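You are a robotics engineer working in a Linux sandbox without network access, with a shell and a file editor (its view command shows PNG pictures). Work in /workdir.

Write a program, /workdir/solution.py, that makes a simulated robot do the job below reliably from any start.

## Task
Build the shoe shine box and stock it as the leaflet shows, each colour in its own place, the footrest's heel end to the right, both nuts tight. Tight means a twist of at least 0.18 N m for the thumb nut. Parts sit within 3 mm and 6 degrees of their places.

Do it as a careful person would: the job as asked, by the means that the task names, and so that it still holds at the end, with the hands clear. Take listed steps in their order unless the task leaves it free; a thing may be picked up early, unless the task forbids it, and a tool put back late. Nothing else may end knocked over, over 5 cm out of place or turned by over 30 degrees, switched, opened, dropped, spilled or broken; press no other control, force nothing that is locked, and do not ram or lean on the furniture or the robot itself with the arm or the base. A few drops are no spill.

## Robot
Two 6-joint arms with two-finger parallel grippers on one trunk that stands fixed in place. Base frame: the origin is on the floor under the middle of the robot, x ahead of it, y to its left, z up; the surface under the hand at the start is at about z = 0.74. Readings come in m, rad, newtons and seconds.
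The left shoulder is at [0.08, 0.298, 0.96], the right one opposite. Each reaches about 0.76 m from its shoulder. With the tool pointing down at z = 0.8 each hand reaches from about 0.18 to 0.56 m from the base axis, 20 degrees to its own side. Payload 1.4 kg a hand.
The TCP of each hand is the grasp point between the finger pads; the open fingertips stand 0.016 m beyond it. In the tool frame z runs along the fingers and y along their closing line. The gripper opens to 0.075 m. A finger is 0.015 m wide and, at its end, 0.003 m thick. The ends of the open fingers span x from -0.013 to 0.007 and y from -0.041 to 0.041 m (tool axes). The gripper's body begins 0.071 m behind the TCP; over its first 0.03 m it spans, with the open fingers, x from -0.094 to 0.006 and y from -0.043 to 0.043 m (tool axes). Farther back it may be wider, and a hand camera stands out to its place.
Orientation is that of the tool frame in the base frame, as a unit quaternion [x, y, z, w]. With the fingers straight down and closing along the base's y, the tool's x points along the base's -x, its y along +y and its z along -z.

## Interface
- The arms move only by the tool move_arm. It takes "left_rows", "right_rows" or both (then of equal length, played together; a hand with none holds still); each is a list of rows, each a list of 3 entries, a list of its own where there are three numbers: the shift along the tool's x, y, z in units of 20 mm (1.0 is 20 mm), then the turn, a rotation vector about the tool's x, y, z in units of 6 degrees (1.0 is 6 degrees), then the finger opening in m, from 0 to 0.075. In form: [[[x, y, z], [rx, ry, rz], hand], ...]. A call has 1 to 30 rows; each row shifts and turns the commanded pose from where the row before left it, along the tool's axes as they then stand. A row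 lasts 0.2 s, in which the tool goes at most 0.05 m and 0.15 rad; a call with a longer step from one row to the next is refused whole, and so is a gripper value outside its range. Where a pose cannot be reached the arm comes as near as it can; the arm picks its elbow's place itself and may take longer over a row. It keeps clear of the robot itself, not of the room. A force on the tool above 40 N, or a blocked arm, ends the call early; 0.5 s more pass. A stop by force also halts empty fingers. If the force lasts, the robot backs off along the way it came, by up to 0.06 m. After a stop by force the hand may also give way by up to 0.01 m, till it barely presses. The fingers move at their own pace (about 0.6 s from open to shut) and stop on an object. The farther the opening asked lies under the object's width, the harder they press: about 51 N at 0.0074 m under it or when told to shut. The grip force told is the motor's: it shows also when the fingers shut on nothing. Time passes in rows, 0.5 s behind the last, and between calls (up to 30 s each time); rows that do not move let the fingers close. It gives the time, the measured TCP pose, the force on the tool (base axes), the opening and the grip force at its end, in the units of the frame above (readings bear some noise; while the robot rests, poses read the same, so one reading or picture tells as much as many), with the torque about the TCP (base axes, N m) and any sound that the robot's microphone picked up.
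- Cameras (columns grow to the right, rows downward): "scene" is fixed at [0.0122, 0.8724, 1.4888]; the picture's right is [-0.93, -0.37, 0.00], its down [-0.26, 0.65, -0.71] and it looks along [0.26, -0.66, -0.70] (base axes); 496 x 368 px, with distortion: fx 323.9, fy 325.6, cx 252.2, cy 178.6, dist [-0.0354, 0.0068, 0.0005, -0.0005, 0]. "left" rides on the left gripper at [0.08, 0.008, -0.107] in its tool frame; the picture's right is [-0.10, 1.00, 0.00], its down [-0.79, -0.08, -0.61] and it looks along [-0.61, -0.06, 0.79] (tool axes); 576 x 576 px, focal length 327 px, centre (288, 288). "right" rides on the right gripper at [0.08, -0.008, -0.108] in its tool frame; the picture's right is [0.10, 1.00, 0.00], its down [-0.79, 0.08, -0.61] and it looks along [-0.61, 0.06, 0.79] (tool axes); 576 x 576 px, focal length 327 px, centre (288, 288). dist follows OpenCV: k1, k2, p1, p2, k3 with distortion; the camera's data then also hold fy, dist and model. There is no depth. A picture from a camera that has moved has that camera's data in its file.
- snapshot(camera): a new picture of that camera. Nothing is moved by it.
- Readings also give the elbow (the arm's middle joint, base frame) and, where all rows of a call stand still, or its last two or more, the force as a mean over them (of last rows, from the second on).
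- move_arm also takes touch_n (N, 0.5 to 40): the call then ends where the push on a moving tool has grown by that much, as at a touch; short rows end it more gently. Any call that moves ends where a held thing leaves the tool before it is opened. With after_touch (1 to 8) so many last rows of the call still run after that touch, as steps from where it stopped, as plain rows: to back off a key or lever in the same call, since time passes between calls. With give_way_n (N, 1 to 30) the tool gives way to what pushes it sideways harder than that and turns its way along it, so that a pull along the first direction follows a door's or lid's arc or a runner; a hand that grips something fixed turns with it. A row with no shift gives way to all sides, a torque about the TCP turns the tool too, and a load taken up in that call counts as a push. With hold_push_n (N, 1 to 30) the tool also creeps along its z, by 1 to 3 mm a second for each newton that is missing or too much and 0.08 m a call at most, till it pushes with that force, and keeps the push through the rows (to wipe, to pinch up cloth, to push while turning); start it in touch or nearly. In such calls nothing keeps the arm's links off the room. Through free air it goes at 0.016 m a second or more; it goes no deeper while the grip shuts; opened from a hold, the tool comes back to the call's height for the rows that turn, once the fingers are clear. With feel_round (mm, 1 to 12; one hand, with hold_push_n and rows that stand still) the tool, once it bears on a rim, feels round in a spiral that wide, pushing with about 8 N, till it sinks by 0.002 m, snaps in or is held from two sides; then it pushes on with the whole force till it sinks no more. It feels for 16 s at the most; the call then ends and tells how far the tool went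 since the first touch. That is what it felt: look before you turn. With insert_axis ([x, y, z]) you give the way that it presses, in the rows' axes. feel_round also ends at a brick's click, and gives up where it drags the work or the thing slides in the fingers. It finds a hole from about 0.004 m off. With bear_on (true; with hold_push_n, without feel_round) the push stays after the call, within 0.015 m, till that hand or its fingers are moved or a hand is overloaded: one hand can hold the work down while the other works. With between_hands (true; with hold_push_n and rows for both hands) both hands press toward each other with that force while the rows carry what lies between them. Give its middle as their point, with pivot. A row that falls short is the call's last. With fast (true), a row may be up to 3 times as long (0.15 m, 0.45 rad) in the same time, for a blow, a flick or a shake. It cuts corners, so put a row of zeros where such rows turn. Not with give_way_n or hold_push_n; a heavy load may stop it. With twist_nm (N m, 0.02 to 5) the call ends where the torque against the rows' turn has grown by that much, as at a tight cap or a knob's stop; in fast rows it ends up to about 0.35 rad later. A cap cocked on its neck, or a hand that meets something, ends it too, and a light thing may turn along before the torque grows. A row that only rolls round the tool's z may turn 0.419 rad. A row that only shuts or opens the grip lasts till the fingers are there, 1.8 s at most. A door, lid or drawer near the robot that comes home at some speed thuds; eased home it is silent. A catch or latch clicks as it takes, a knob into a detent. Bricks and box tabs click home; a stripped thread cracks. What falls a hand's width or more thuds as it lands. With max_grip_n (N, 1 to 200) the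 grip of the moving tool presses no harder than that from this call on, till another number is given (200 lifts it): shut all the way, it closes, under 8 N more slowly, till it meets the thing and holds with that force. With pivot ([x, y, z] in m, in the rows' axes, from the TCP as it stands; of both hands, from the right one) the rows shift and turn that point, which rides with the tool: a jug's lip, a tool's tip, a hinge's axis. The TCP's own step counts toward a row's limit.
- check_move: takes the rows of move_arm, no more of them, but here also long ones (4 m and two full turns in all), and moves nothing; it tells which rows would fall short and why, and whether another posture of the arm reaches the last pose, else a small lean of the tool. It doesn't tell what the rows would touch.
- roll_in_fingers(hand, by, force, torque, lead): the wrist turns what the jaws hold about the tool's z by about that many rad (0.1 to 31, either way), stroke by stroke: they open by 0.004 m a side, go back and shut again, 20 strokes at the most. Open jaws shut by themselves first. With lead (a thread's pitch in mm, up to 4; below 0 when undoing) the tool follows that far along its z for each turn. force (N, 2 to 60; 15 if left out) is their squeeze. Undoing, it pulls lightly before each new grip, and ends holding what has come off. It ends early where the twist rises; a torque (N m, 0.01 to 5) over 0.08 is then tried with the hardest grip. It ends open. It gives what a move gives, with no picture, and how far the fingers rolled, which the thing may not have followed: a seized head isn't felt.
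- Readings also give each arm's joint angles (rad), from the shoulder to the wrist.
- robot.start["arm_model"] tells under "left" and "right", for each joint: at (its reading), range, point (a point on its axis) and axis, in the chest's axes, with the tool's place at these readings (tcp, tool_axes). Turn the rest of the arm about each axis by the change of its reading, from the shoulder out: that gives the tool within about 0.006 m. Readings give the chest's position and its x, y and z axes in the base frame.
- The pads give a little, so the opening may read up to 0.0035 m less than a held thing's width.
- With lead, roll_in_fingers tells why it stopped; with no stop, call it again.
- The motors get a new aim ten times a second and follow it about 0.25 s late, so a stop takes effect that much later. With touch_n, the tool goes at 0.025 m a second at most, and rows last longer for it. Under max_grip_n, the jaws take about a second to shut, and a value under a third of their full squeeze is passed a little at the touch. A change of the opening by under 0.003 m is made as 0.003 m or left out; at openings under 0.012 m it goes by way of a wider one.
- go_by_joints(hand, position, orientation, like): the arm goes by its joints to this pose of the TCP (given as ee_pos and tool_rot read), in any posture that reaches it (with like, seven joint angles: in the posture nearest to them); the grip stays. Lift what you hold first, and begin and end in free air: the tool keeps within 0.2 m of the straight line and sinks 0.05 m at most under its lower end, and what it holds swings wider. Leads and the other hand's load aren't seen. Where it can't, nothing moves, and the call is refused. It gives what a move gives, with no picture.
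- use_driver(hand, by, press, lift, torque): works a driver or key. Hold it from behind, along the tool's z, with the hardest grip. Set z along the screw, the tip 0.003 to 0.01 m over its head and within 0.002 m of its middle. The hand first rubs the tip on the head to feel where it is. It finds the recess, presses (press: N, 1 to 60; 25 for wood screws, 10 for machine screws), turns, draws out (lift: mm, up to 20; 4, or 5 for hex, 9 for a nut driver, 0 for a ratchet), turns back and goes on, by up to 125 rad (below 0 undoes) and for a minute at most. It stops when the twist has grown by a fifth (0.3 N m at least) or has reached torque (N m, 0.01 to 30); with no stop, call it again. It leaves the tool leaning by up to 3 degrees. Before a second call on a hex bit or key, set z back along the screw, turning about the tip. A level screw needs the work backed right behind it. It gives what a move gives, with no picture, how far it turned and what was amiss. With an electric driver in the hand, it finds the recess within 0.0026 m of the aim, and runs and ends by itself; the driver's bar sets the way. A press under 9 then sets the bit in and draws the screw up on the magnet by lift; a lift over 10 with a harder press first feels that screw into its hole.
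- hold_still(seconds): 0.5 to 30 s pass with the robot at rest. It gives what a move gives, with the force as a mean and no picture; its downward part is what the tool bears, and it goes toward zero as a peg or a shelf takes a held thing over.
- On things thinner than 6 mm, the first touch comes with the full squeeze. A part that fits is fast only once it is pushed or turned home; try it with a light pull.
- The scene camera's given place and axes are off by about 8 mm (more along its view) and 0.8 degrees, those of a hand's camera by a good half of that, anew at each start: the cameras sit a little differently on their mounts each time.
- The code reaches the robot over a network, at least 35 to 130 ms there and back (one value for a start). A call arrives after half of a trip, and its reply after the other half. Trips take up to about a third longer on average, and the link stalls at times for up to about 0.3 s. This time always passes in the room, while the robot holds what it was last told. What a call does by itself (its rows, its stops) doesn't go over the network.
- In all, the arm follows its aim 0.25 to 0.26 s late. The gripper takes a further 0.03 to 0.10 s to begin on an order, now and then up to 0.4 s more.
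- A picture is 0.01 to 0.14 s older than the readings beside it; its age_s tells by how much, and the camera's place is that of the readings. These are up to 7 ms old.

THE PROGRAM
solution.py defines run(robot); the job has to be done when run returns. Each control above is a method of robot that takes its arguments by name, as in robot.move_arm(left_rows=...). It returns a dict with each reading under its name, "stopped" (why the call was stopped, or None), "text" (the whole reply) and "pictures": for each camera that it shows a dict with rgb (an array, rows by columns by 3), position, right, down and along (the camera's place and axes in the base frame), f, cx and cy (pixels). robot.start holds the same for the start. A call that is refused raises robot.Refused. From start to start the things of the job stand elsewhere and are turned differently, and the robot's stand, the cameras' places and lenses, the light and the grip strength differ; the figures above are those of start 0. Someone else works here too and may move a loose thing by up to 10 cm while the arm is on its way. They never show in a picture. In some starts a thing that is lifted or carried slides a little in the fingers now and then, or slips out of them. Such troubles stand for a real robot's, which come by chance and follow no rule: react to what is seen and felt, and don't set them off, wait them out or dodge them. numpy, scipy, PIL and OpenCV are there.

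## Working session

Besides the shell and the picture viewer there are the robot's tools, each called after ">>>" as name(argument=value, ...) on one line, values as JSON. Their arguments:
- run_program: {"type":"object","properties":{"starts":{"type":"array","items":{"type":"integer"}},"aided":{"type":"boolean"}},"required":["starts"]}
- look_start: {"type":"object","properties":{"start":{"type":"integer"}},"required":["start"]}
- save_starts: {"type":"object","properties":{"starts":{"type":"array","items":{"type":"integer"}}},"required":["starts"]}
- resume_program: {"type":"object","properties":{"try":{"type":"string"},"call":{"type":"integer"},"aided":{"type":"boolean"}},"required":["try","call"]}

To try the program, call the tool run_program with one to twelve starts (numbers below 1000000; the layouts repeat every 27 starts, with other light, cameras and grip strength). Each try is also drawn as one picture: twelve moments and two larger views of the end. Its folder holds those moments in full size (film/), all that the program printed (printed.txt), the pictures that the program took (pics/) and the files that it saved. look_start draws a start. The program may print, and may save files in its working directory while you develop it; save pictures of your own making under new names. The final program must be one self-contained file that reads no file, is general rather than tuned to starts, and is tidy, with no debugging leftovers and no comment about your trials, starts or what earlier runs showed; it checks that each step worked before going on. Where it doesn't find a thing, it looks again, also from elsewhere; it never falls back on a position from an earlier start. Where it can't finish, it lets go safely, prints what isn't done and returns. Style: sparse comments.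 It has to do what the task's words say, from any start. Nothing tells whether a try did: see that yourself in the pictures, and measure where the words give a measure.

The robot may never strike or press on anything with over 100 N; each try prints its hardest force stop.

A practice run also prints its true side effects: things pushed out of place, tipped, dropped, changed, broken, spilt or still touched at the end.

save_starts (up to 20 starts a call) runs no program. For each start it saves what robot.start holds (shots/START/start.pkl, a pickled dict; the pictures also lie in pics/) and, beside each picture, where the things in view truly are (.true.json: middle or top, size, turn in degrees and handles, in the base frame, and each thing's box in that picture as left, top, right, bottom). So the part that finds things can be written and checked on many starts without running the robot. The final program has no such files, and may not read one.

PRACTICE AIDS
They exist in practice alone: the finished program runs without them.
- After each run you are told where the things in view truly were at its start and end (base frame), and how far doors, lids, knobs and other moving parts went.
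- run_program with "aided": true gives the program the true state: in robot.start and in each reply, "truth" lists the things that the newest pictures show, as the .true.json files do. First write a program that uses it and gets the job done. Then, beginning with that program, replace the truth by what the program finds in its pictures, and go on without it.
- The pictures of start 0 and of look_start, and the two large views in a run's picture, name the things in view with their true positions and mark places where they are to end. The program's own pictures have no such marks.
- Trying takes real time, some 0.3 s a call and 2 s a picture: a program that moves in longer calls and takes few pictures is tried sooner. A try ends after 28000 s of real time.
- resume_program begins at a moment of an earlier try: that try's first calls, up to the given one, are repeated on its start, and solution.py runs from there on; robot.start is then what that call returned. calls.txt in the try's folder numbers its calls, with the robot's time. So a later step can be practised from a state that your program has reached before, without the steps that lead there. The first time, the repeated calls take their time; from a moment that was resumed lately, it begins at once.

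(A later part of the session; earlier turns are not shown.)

```bash
cd /workdir && wc -l src/*.py && cat src/a_geom.py src/b_parts.py src/c_arm.py
```

```text
   266 src/a_geom.py
   240 src/b_parts.py
   152 src/c_arm.py
   363 src/d_vision.py
   139 src/e_motion.py
   427 src/f_world.py
   417 src/g_plan.py
   295 src/h_job.py
   359 src/i_job.py
    11 src/z_run.py
  2669 total
import itertools
import math
from collections import namedtuple
from contextlib import suppress
from functools import cache, cached_property

import cv2
import numpy as np
from scipy.spatial import ConvexHull
from scipy.spatial.transform import Rotation

cv2.setNumThreads(1)

MM = 0.001
DEG = math.pi / 180
EX, EY, EZ = np.eye(3)


# ---------------------------------------------------------------- frames

def unit(v):
    v = np.asarray(v, float)
    return v / np.maximum(np.linalg.norm(v, axis=-1, keepdims=True), 1e-12)


def cross(a, b):
    a, b = np.asarray(a), np.asarray(b)
    return a[..., [1, 2, 0]] * b[..., [2, 0, 1]] - a[..., [2, 0, 1]] * b[..., [1, 2, 0]]


def turn(w):
    return cv2.Rodrigues(np.asarray(w, float))[0]


def turn_of(R):
    w = np.array([R[2, 1] - R[1, 2], R[0, 2] - R[2, 0], R[1, 0] - R[0, 1]]) / 2
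    s, c = math.sqrt(w @ w), (R[0, 0] + R[1, 1] + R[2, 2] - 1) / 2
    if c < -0.9:
        return Rotation.from_matrix(R).as_rotvec()
    return w * (math.atan2(s, c) / s if s > 1e-9 else 1.0)


def frame(p=(0, 0, 0), R=None):
    T = np.eye(4)
    T[:3, 3] = p
    if R is not None:
        T[:3, :3] = R
    return T


def flat(x, y, z, yaw=0.0):
    return frame((x, y, z), turn(EZ * yaw))


def inv(T):
    R = T[:3, :3].T
    return frame(-R @ T[:3, 3], R)


def apply(T, p):
    return np.asarray(p) @ T[:3, :3].T + T[:3, 3]


def carried(T, points):
    return points @ np.swapaxes(T[:, :3, :3], 1, 2) + T[:, None, :3, 3]


def raised(T, height):
    T = np.array(T)
    T[..., 2, 3] += height
    return T


def shifted(T, d):
    return frame(T[:3, 3] + d, T[:3, :3])


def nudged(T, d):
    """T shifted by d[:3] and turned about its own origin by d[3:], in the parent's axes."""
    return frame(T[:3, 3] + d[:3], turn(d[3:]) @ T[:3, :3])


def offset(A, B):
    """The nudge that takes B to A."""
    return np.concatenate([A[:3, 3] - B[:3, 3], turn_of(A[:3, :3] @ B[:3, :3].T)])


def yaw_of(T):
    return math.atan2(T[1, 0], T[0, 0])


def wrap(a, period=2 * math.pi):
    return (a + period / 2) % period - period / 2


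def norm(v):
    return float(np.linalg.norm(v))


def skew(v):
    return np.array([[0, -v[2], v[1]], [v[2], 0, -v[0]], [-v[1], v[0], 0.0]])


def spread_out(points, most, apart):
    """A choice of the points that covers them evenly."""
    chosen, far = [], np.linalg.norm(points - points.mean(0), axis=1) + 9
    while len(chosen) < most and far.max() > apart:
        chosen.append(points[far.argmax()])
        far = np.minimum(far, np.linalg.norm(points - chosen[-1], axis=1))
    return np.array(chosen)


# ---------------------------------------------------------------- shapes

class Shape:
    """Edge samples for tracking and convex solids for occlusion and clearance; built in mm."""

    def __init__(self, paint, step=3.0):
        self.paint, self.step = paint, step
        self.rows, self.hulls, self.paints, self.bores = [], [], [], []

    def _add(self, p, t, n1=EZ, n2=EZ, radius=0.0, weight=1.0):
        row = np.empty((len(p), 14))
        row[:, :3], row[:, 3:6], row[:, 6:9], row[:, 9:12] = p * MM, t, n1, n2
        row[:, 12], row[:, 13] = radius * MM, weight
        self.rows.append(row)

    def line(self, a, b, n1=EZ, n2=EZ, radius=0.0, weight=1.0):
        a, b = np.array(a, float), np.array(b, float)
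        n = max(1, int(round(norm(b - a) / self.step - 0.2)))
        self._add(a + np.outer((np.arange(n) + 0.5) / n, b - a), unit(b - a), n1, n2, radius, weight)

    def path(self, xy, z, weight=1.0):
        for a, b in zip(xy[:-1], xy[1:]):
            self.line((*a, z), (*b, z), weight=weight)

    def rectangle(self, x0, x1, y0, y1, z, weight=1.0):
        self.path([(x0, y0), (x1, y0), (x1, y1), (x0, y1), (x0, y0)], z, weight)

    def ring(self, x, y, z, r, face=1, radius=0.0, weight=1.0):
        n = max(12, 4 * int(round(1.57 * r / self.step)))
        a = (np.arange(n) + 0.5) * 2 * math.pi / n
        out = np.c_[np.cos(a), np.sin(a), 0 * a]
        self._add(out * (r - radius) + (x, y, z - face * radius), cross(EZ, out), out, EZ * face, radius, weight)

    def solid(self, corners):
        self.hulls.append(np.array(corners, float) * MM)
        self.paints.append(self.paint)

    def block(self, x0, x1, y0, y1, z0, z1, radius=0.0, edges=True, weight=1.0):
        span = np.array([sorted((x0, x1)), sorted((y0, y1)), (z0, z1)], float)
        core = span + np.array([0.3, -0.3]) * radius
        self.solid([(x, y, z) for x in core[0] for y in core[1] for z in core[2]])
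        span += np.array([1, -1]) * radius
        for k in range(3 if edges else 0):
            i, j = (k + 1) % 3, (k + 2) % 3
            for si in (0, 1):
                for sj in (0, 1):
                    a = np.zeros(3)
                    a[i], a[j], a[k] = span[i, si], span[j, sj], span[k, 0]
                    b = a.copy()
                    b[k] = span[k, 1]
                    self.line(a, b, np.eye(3)[i] * (2 * si - 1), np.eye(3)[j] * (2 * sj - 1), radius, weight)

    def rod(self, x, y, z0, z1, r, radius=0.0, ends=(1.0, 1.0), weight=1.0):
        a = np.arange(12) * math.pi / 6
        core = r - 0.3 * radius
        self.solid([(x + core * math.cos(b), y + core * math.sin(b), z) for b in a
                    for z in (z0 + 0.3 * radius, z1 - 0.3 * radius)])
        for side in (1, -1) if weight else ():
            self.line((x, y, z0 + radius), (x, y, z1 - radius), np.zeros(3), EZ * side, r, weight)
        for z, face, w in ((z0, -1, ends[0]), (z1, 1, ends[1])):
            if w:
                self.ring(x, y, z, r, face, radius, w)

    def done(self):
        self.edges = np.vstack(self.rows) if self.rows else np.zeros((0, 14))
        faces = []
        for h in self.hulls:
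            eq = ConvexHull(h).equations
            faces.append(eq[np.sort(np.unique(eq.round(6) + 0.0, axis=0, return_index=True)[1])])
        self.planes = np.vstack(faces)
        self.starts = np.cumsum([0] + [len(f) for f in faces[:-1]])
        corners = np.vstack(self.hulls)
        self.lo, self.hi = corners.min(0), corners.max(0)
        self.middle, self.reach = (self.lo + self.hi) / 2, norm(self.hi - self.lo) / 2
        return self

    @cached_property
    def skin(self):
        """Points over the whole surface, for checking clearances."""
        points = []
        for h in self.hulls:
            lo, hi = h.min(0), h.max(0)
            grid = np.array(list(itertools.product(*(np.linspace(a, b, 2 + int((b - a) / 0.013)) for a, b in zip(lo, hi)))))
            points += [h, grid[np.abs(self.distance(grid) + 0.002) < 0.0021]]
        return spread_out(np.vstack(points), 400, 0.005)

    @cached_property
    def probes(self):
        """Points inside the painted solids, and points just beside the shape."""
        inside = []
        for h in (h for h, paint in zip(self.hulls, self.paints) if paint):
            half, middle = np.ptp(h, axis=0) / 2, (h.max(0) + h.min(0)) / 2
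            core = middle + (h - middle) * np.maximum(1 - (0.003 + 0.04 * half) / half, 0)
            inside += [core] + [a + (b - a) * k for a, b in zip(core, core[::-1]) for k in (0.25, 0.5)]
        inside = spread_out(np.vstack(inside), 28, 0.005)
        beside = np.vstack([inside + 0.012 * k * axis for axis in (EX, EY) for k in (1, -1)])
        return inside, spread_out(beside[self.distance(beside) > 0.004], 20, 0.005)

    @cached_property
    def halo(self):
        """Points just outside the shape, on all sides."""
        points = np.vstack([self.probes[0] + 0.012 * axis for axis in np.vstack([np.eye(3), -np.eye(3)])])
        return spread_out(points[self.distance(points) > 0.005], 24, 0.005)

    def outline(self, eye):
        """Edge points, tangents and weights as seen from eye, all in the shape's own frame."""
        e = self.edges
        p, t, n1, n2, r, w = e[:, :3], e[:, 3:6], e[:, 6:9], e[:, 9:12], e[:, 12], e[:, 13].copy()
        if not r.any():
            return p, t, w
        v = eye - p
        v = v - t * (v * t).sum(1)[:, None]
        d = np.maximum(np.linalg.norm(v, axis=1), 1e-6)
        v = v / d[:, None]
        side, mean = cross(t, v), n1 + n2
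        is_rod = ~n1.any(1)
        sign = np.where(is_rod, n2[:, 2], np.sign((side * mean).sum(1)))
        s = np.minimum(r / d, 1.0)[:, None]
        out = side * sign[:, None] * np.sqrt(1 - s * s) + v * s
        f1, f2 = (n1 * v).sum(1) > s[:, 0], (n2 * v).sum(1) > s[:, 0]
        crease = f1 & f2 & ~is_rod & (r > 0)
        out[crease] = unit(mean[crease])
        w[crease] *= np.clip(0.7 * MM / r[crease], 0, 1)
        w[~f1 & ~f2 & ~is_rod & (r > 0)] = 0
        return p + out * r[:, None], t, w

    def entry(self, eye, points, shrink=0.25 * MM):
        """How far along the ray to each point each solid is first met; infinite where it is missed."""
        gap = (self.planes[:, :3] @ eye + self.planes[:, 3] + shrink).astype(np.float32)[:, None]
        rate = (self.planes[:, :3] @ (points - eye).T).astype(np.float32)
        rate[np.abs(rate) < 1e-9] = 1e-9
        at = -gap / rate
        enter = np.maximum(np.maximum.reduceat(np.where(rate < 0, at, 0), self.starts), 0)
        leave = np.minimum.reduceat(np.where(rate > 0, at, 9), self.starts)
        return np.where(enter < leave, enter, np.inf)

    def hides(self, eye, points, shrink=0.25 * MM):
        """Which of the points lie behind this shape, all in its own frame."""
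        ray, to = points - eye, self.middle - eye
        k = np.clip(ray @ to / (ray * ray).sum(1), 0, 1)
        hidden = np.linalg.norm(ray * k[:, None] - to, axis=1) < self.reach - shrink
        if hidden.any():
            hidden[hidden] = self.entry(eye, points[hidden], shrink).min(0) < 1
        return hidden

    def distance(self, points):
        """A lower bound of each point's distance from the shape; below zero inside."""
        d = self.planes[:, :3] @ points.T + self.planes[:, 3:]
        return np.maximum.reduceat(d, self.starts).min(0)

    def buries(self, points):
        """Which points lie well inside the shape, and in none of its (x, y, radius) bores."""
        solid = [np.hypot(*(points[:, :2] / MM - (x, y)).T) > radius for x, y, radius in self.bores]
        return np.all(solid + [self.distance(points) < -2.5 * MM], 0)


# ---------------------------------------------------------------- the kit

TABLE, TRAY = 0.74, 0.744
STUD = 137.8 * MM * EZ


def make_box():
    s = Shape('walnut', 4.0)
    for limits in ((-140, 140, -97, -28, 0, 40), (-140, 140, 88, 97, 0, 40), (-140, 140, -97, 97, 0, 9)):
        s.block(*limits, edges=False)
    for k, y in ((1, 97), (-1, -97)):
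        s.line((-140, y, 40), (140, y, 40))
        s.line((-140, y, 0), (140, y, 0), weight=0.2)
        s.block(k * 131.1, k * 140, -97, 97, 0, 40, edges=False)
        s.block(k * 140, k * 166, -30.8, 30.8, 0, 40, edges=False)
        s.path([(k * x, y) for x, y in ((140, -97), (140, -30.8), (166, -30.8), (166, 30.8), (140, 30.8), (140, 97))], 40)
        s.rectangle(k * 146.9, k * 159.55, -20.35, 20.35, 40)
        s.path([(k * x, y) for x, y in (
            (0, -28), (41.6, -28), (41.6, -32), (47.4, -32), (47.4, -28), (131.1, -28), (131.1, 27.1), (135.1, 27.1),
            (135.1, 32.9), (131.1, 32.9), (131.1, 88), (47.4, 88), (47.4, 92), (41.6, 92), (41.6, 88), (0, 88))], 40)
        s.path([(0, -28), (k * 131.1, -28), (k * 131.1, 88), (0, 88)], 9, 0.2)
        for x, y in ((140, 97), (140, -97), (166, 30.8), (166, -30.8)):
            s.line((k * x, y, 0), (k * x, y, 40), weight=0.7)
        for x, y in ((41.6, -28), (47.4, -28), (41.6, 88), (47.4, 88), (131.1, 27.1), (131.1, 32.9)):
            s.line((k * x, y, 9), (k * x, y, 40), weight=0.5)
        for x, r in ((25, 20.85), (75.1, 20.85), (119.15, 6.6)):
            s.ring(k * x, -63.1, 40, r)
            s.bores.append((k * x, -63.1, r + 3))
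        s.bores.append((k * 153.2, 0, 24))
    quarters = ([(x, y) for x in (30, 85, 115, 138) for y in (25, 70, 95)] + [(160, 15)],
                [(x, y) for x in (30, 90, 140) for y in (115, 135)] + [(x, y) for x in (165, 185) for y in (60, 100)] + [(190, 15)])
    s.probes = [np.array([(i * x, j * y, 22) for x, y in q for i in (1, -1) for j in (1, -1)]) * MM for q in quarters]
    return s.done()


def make_tray(half, holders):
    s = Shape('tray', 8.0)
    s.block(-173, 173, -half, half, 0, 3.7, edges=False)
    for k in (1, -1):
        s.block(-173, 173, k * half, k * (half - 3), 0, 11.8, edges=False)
        s.block(k * 173, k * 170, -half, half, 0, 11.8, edges=False)
        for z, weight in ((11.9, 1), (0, 0.3)):
            s.line((-161, k * half, z), (161, k * half, z), weight=weight)
            s.line((k * 173, 12 - half, z), (k * 173, half - 12, z), weight=weight)
    s.paint, s.step = None, 5.0
    for x, y, length, width, height in holders:
        s.block(x - length / 2, x + length / 2, y - width / 2, y + width / 2, 4, 4 + height, edges=height > 10, weight=0.6)
        s.bores.append((x, y, 25))
    return s.done()


PARTS_HOLDERS = ([(x, y, 23.7, 23.9, 11.7) for x, y in ((-100, 100), (100, 100), (-115, 55), (-35, 55), (35, 55), (115, 55))]
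                 + [(x, 5, 53.7, 26, 15.2) for x in (30, 115)] + [(x, -75.3, 10, 70, 9.5) for x in (-110, 110)])
STOCK_HOLDERS = [(-138.5, y, 31.5, 31.5, 23.8) for y in (-50, 50)]


def make_leaflet():
    s = Shape(None, 12.0)
    up = np.array([math.sin(33 * DEG), 0, math.cos(33 * DEG)])
    corners = [EY * y + up * h for y, h in ((-210, 2), (210, 2), (210, 309), (-210, 309))]
    s.solid(corners + [(190, y, 0) for y in (-210, 210)])
    for a, b in zip(corners, corners[1:] + corners[:1]):
        s.line(a - EX, b - EX)
    for y in range(-202, 203, 101):
        s.line(EY * y + up * 8 - EX, EY * y + up * 276 - EX, weight=0.5)
    for h in (95, 186):
        s.line(EY * -202 + up * h - EX, EY * 202 + up * h - EX, weight=0.5)
    return s.done()


def make_divider(half, notches, notched_top):
    s = Shape('beech')
    t, height, mid = 2.5, 30.5, 15.2
    xs = [-half] + [x + k * 3 for x in notches for k in (-1, 1)] + [half]
    cut, whole = (height, 0) if notched_top else (0, height)
    s.block(-half, half, -t, t, *sorted((mid, whole)), edges=False)
    for a, b in zip(xs[::2], xs[1::2]):
        s.block(a, b, -t, t, 0, height, edges=False)
        for y in (-t, t):
            s.line((a, y, cut), (b, y, cut), weight=0.6)
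    for y in (-t, t):
        s.line((-half, y, whole), (half, y, whole), weight=0.6)
        for x in xs:
            s.line((x, y, cut), (x, y, whole if abs(x) == half else mid), weight=1.5)
        for x in notches:
            s.line((x - 3, y, mid), (x + 3, y, mid))
    for x, z in [(x, cut) for x in xs] + [(half, whole), (-half, whole)]:
        s.line((x, -t, z), (x, t, z), weight=2)
    return s.done()


def make_upright():
    s = Shape('beech')
    s.block(-8, 8, -25, 25, 29.3, 111.3, 1.3)
    s.paint = None
    s.block(-6, 6, -20, 20, 0, 30)
    s.step = 1.5
    s.rod(0, 0, 111, 136.8, 2.95, ends=(0, 0), weight=0.8)
    s.ring(0, 0, STUD[2] / MM, 2, weight=1.3)
    return s.done()


def make_footrest():
    s = Shape('walnut', 4.0)
    s.block(-168, 168, -25, 25, 0, 12)
    s.step = 2.0
    for x in (-153.3, 153.3):
        s.ring(x, 0, 12, 4)
    s.paint, s.step = 'black', 4.0
    arc = np.linspace(-90, 90, 11) * DEG
    heel = [(60.5, -21)] + [(105 + 20.3 * math.cos(a), 21 * math.sin(a)) for a in arc] + [(60.5, 21)]
    half = [(19.9, 13), (17.7, 17.9), (13, 20.2), (-70.3, 24), (-120, 13), (-123.9, 10.7), (-125.3, 6.5)]
    for pad, z in ((heel, 25.7), (half + [(x, -y) for x, y in half[::-1]], 19.8)):
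        s.path(pad + pad[:1], z)
        s.path(pad + pad[:1], 12, 0.5)
        s.solid([(x, y, h) for x, y in pad for h in (12, z)])
    return s.done()


def make_nut():
    s = Shape('brass', 2.0)
    s.rod(0, 0, 0.4, 11.6, 12.85, ends=(0, 0), weight=0.5)
    for z, face, weight in ((0, -1, 0.4), (12, 1, 1)):
        s.ring(0, 0, z, 12.55, face, weight=weight)
        s.ring(0, 0, z, 3.1, face)
    return s.done()


def make_jar():
    s = Shape(None)
    s.rod(0, 0, 0, 31, 19.8, 0.5, ends=(0.6, 0))
    for z in (7.2, 13.8):
        s.ring(0, 0, z, 19.8, -1)
    s.paint = 'own'
    s.rod(0, 0, 31.1, 46, 19.9, 1.2, ends=(0.3, 1))
    return s.done()


def make_dauber():
    s = Shape(None, 2.5)
    s.rod(0, 0, 0, 24, 6, ends=(1, 0))
    s.paint = 'own'
    s.rod(0, 0, 24, 56, 6, ends=(0, 0))
    s.rod(0, 0, 56, 64, 12.1, 0.7, ends=(1, 0))
    s.paint = 'tuft'
    s.rod(0, 0, 64, 78, 11.2, 2, ends=(0, 0.2), weight=0.3)
    return s.done()


def make_brush():
    s = Shape('own')
    s.block(-39, 39, -24, 24, 26, 48, 3.5)
    s.paint = None
    s.block(-35, 35, -20, 20, 0, 27, weight=0.15)
    return s.done()


def make_carton():
    s = Shape('own')
    s.block(-39, 39, -24, 24, 0, 64)
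    return s.done()


def make_flask():
    s = Shape('white')
    s.block(-39, 39, -24, 24, 0, 63.5, 4)
    s.paint = 'teal'
    s.rod(0, 0, 63.5, 83, 14.2, 1.5, ends=(0.7, 1))
    return s.done()


# ---------------------------------------------------------------- the robot's body

# Sections of a finger: z, x of its back edge, y of its inner face and of its outer face.
FINGER = ((15.4, -4.9, -0.5, 2.7), (6, -14.1, 0.05, 4.55), (-6, -24.9, 0.7, 6.4), (-20, -37.5, 1.5, 10.9),
          (-35, -50.4, 2.3, 17.3), (-48, -70.4, 3.0, 22.7), (-57, -93, 3.5, 24.5), (-67, -93, 3.7, 24.5))
FINGER_FRONT, PAD = 5.8, 8 * MM


def finger_rings(gap, side):
    return [np.array([(x, side * (gap * 500 + y), z) for x, y in
                      ((FINGER_FRONT, inner), (FINGER_FRONT, outer), (back, outer), (back, inner))])
            for z, back, inner, outer in FINGER]


@cache
def make_hand(gap_mm):
    s = Shape(None)
    for side in (1, -1):
        rings = finger_rings(gap_mm * MM, side)
        for i, j in ((0, 2), (2, 4), (4, 5), (5, 7)):
            s.solid(np.vstack(rings[i:j + 1]))
        for a, b in zip(rings[:4], rings[1:5]):
            s.line(a[1], b[1])
            s.line(a[3], b[3])
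        s.line(rings[0][0], rings[0][1], weight=2)
    s.block(-94, 6, -43, 43, -95, -64, edges=False)
    s.rod(-44, 0, -215, -95, 32, ends=(0, 0), weight=0)
    return s.done()


@cache
def hand_balls(gap_mm):
    """Balls (x, y, z, radius) that cover a hand with its camera; the fingers' come first."""
    balls, sections = [], np.array(FINGER[::-1])
    for z in (13.8, 10, 5.5, 0, -6, -13, -21, -31, -43, -57):
        back, inner, outer = (np.interp(z, sections[:, 0], sections[:, k]) for k in (1, 2, 3))
        r = (outer - inner) / 2
        for x in np.linspace(back + r, FINGER_FRONT - r, 1 + math.ceil((FINGER_FRONT - back - 2 * r) / (2 + 1.5 * r))):
            balls += [(x, side * (gap_mm / 2 + inner + r), z, r) for side in (1, -1)]
    balls += [(x, y, -80, 16) for x in (-81, -62, -44, -26, -7) for y in (-29, -10, 10, 29)]
    balls += [(-44, 0, z, r) for z, r in ((-115, 34), (-145, 36), (-175, 44))]
    balls += [(x, 0, -115, 12) for x in (0, 20, 40, 60)] + [(86, y, -116, 19) for y in (-7, 7)]
    return np.array(balls) * MM


@cache
def make_stalk():
    s = Shape(None)
    s.block(-20, 80, -12, 12, -122, -108, edges=False)
    s.block(73, 99, -21, 21, -130, -102, edges=False)
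    return s.done()


@cache
def make_link(length_mm, radius_mm):
    s = Shape(None)
    s.rod(0, 0, -radius_mm, length_mm + radius_mm, radius_mm, ends=(0, 0), weight=0)
    return s.done()


@cache
def make_trunk():
    s = Shape(None)
    s.block(-100, 182, -375, 375, 800, 895, edges=False)
    for y in (-300, 300):
        s.rod(60, y, 880, 1000, 62, ends=(0, 0), weight=0)
    return s.done()


# ---------------------------------------------------------------- arm geometry

UPPER, FORE, WRIST, NOSE, CRANK = 0.264, (0.245, 0.06), 0.074, 0.1663, 0.044
LIMIT = np.array([[-1.7, -1.536, -1.22, -1.536, -1.536, -2.059], [1.7, 2.059, 1.483, 1.536, 1.536, 2.059]])
FLANGE = np.array([[0, 0, 1], [0, 1, 0], [-1, 0, 0.0]])
DOWN = np.diag([-1.0, 1.0, -1.0])


def about(axis, angles):
    i, j = (axis + 1) % 3, (axis + 2) % 3
    R = np.zeros(np.shape(angles) + (3, 3))
    R[..., axis, axis] = 1
    R[..., i, i] = R[..., j, j] = np.cos(angles)
    R[..., j, i] = np.sin(angles)
    R[..., i, j] = -R[..., j, i]
    return R


def chain(q):
    """Tool poses, joint points and joint axes for joint angles (..., 6), from the foot of the arm."""
    R1 = about(2, q[..., 0])
    R2, R3, R4 = (R1 @ about(1, q[..., 1:k].sum(-1)) for k in (2, 3, 4))
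    R5 = R4 @ about(2, q[..., 4])
    R6 = R5 @ about(0, q[..., 5])
    shoulder = 0.02 * R1[..., 0]
    elbow = shoulder + UPPER * R2[..., 2]
    wrist = elbow + FORE[0] * R3[..., 0] + FORE[1] * R3[..., 2]
    knuckle = wrist + WRIST * R4[..., 0]
    T = np.zeros(q.shape[:-1] + (4, 4))
    T[..., :3, :3], T[..., :3, 3], T[..., 3, 3] = R6 @ FLANGE, knuckle + NOSE * R6[..., 0] - CRANK * R6[..., 2], 1
    points = np.stack([0 * shoulder, shoulder, elbow, wrist, knuckle, knuckle], -2)
    axes = np.stack([R1[..., 2], R1[..., 1], R1[..., 1], R1[..., 1], R4[..., 2], R5[..., 0]], -2)
    return T, points, axes


def solve_chain(T, limits=LIMIT):
    """Joint angles for tool poses (..., 4, 4), and the room left to the nearest limit (below zero: none)."""
    R, a = T[..., :3, :3], T[..., :3, 2]
    k = T[..., :3, 3] - NOSE * a - CRANK * R[..., 0]
    q1 = np.arctan2(k[..., 1], k[..., 0])
    c, s = np.cos(q1), np.sin(q1)
    q5 = np.arcsin(np.clip(c * a[..., 1] - s * a[..., 0], -1, 1))
    dip = wrap(np.arctan2(-a[..., 2], c * a[..., 0] + s * a[..., 1]) - 1) + 1
    x, z = np.hypot(k[..., 0], k[..., 1]) - 0.02 - WRIST * np.cos(dip), k[..., 2] + WRIST * np.sin(dip)
    fore = math.hypot(*FORE)
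    bend = (x * x + z * z - UPPER ** 2 - fore ** 2) / (2 * UPPER * fore)
    wanted = np.arccos(np.clip(bend, -1, 1))
    angle = np.maximum(wanted, limits[0][2] + math.atan2(*FORE))
    q2 = np.arctan2(x, z) - np.arctan2(fore * np.sin(angle), UPPER + fore * np.cos(angle))
    q3 = angle - math.atan2(*FORE)
    rest = np.swapaxes(about(2, q1) @ about(1, dip) @ about(2, q5), -1, -2) @ R
    q = np.stack([q1, q2, q3, dip - q2 - q3, q5, np.arctan2(rest[..., 2, 1], rest[..., 1, 1])], -1)
    room = np.minimum(q - limits[0], limits[1] - q).min(-1)
    return q, np.minimum(room, np.where(bend < 1, wanted - 0.2, 0.8 - bend))


def gravity(T, points, axes):
    """Rough torques that the arm's own weight puts on its joints."""
    hand = T[..., :3, 3] - 0.1 * T[..., :3, 2] - CRANK * T[..., :3, 0]
    mid = (points[..., 1:3, :] + points[..., 2:4, :]) / 2
    torque = np.zeros(points.shape[:-1])
    for at, mass, last in ((mid[..., 0, :], 1.3, 2), (mid[..., 1, :], 1.0, 3), (points[..., 4, :], 0.7, 4), (hand, 0.8, 6)):
        lever = at[..., None, :] - points[..., :last, :]
        torque[..., :last] += 9.81 * mass * cross(axes[..., :last, :], lever)[..., 2] * -1
    return torque


def moved_to(point, origin):
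    """Turns a nudge about origin into the same nudge about point."""
    M = np.eye(6)
    M[:3, 3:] = -skew(point - origin)
    return M


class Linkage:
    """One arm's readings, and the errors that lie between them and where the hand truly is."""

    OFFSET, JITTER, SLACK, SAG, FOOT, MOUNT = (slice(a, b) for a, b in zip((0, 6, 12, 18, 24, 30), range(6, 37, 6)))
    USUAL = MM * np.array([0] * 12 + [-2.8, -0.8, -0.2, -0.5, -1.2, -1.3] + [0, 0.6, 0, 6, 14, 0]
                          + [0, 0, 0, 2, -14, 0] + [0] * 6)
    SPREAD = MM * np.array([30] * 6 + [0.8, 0.7, 0.7, 0.9, 1.1, 1.3] + [1.5, 1, 1, 1, 1, 1] + [0, 1, 1.5, 5, 8, 0]
                           + [7, 7, 7, 7, 7, 0] + [5, 5, 5, 11, 11, 11])

    def __init__(self, name, start):
        self.name, self.side = name, 1 if name == 'left' else -1
        self.foot = frame(np.round(start['chest position'], 3) + (0.06, 0.3 * self.side, 0))
        self.errors, self.slack, self.q = self.USUAL.copy(), np.zeros(6), None
        self.read(start)
        self.mount = inv(self.foot @ chain(self.q)[0]) @ camera_of(start['pictures'][name])

    def read(self, reply):
        a, k = np.array(reply[self.name + '_joint angles']), self.side
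        q = np.array([-k * a[0], a[1], a[3] - math.pi / 2, a[4], k * (a[5] - math.pi / 2), -k * a[6]])
        self.passed(self.sharpened(q, np.zeros(3), reply[self.name + '_ee_pos'], 0.7))
        self.gap, self.twist = reply[self.name + '_finger_gap'], reply[self.name + '_torque'][2]
        self.force, self.squeeze = np.array(reply[self.name + '_force']), reply[self.name + '_finger_force']  #D

    def passed(self, q):
        if self.q is not None:
            self.slack = np.clip(self.slack + (q - self.q) / np.maximum(-self.errors[self.SLACK], 1.5 * MM), -1, 1)
        self.q = q

    def sharpened(self, q, point, position, trust):
        """Joint angles made finer by the position read for a point of the hand."""
        T, points, axes = chain(q)
        at = apply(T, point)
        J = cross(axes, at - points).T
        return q + J.T @ np.linalg.solve(J @ J.T + (0.15 / trust) ** 2 * np.eye(3), position - self.foot[:3, 3] - at)

    def bent(self, q, slack):
        e = self.errors
        return e[self.OFFSET] + e[self.JITTER] + e[self.SLACK] * slack + e[self.SAG] * gravity(*chain(q))

    @property
    def stand(self):
        return nudged(self.foot, self.errors[self.FOOT])

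    @property
    def lens(self):
        return nudged(self.mount, self.errors[self.MOUNT])

    @property
    def angles(self):
        return self.q + self.bent(self.q, self.slack)

    @property
    def pose(self):
        return self.stand @ chain(self.angles)[0]

    def nudge(self, d):
        self.errors += d

    def rates(self, point):
        """How a thing riding on the hand at this point moves with the joints."""
        stand, (_, points, axes) = self.stand, chain(self.angles)
        axes = axes @ stand[:3, :3].T
        return np.vstack([cross(axes, point - apply(stand, points)).T, axes.T])

    def sway(self, point, size, camera=False):
        """How it moves with the unknowns."""
        stand, T, J, torque = self.stand, self.pose, self.rates(point), gravity(*chain(self.angles))
        mount = moved_to(point, apply(T, self.lens[:3, 3])) @ np.kron(np.eye(2), T[:3, :3])
        A = np.zeros((6, size))
        A[:, self.span] = np.hstack([J, J, J * self.slack, J * torque, moved_to(point, stand[:3, 3]), mount * camera])
        return A


def camera_of(picture):
    U, _, Vt = np.linalg.svd(np.c_[picture['right'], picture['down'], picture['along']])
    return frame(picture['position'], U @ Vt)
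```

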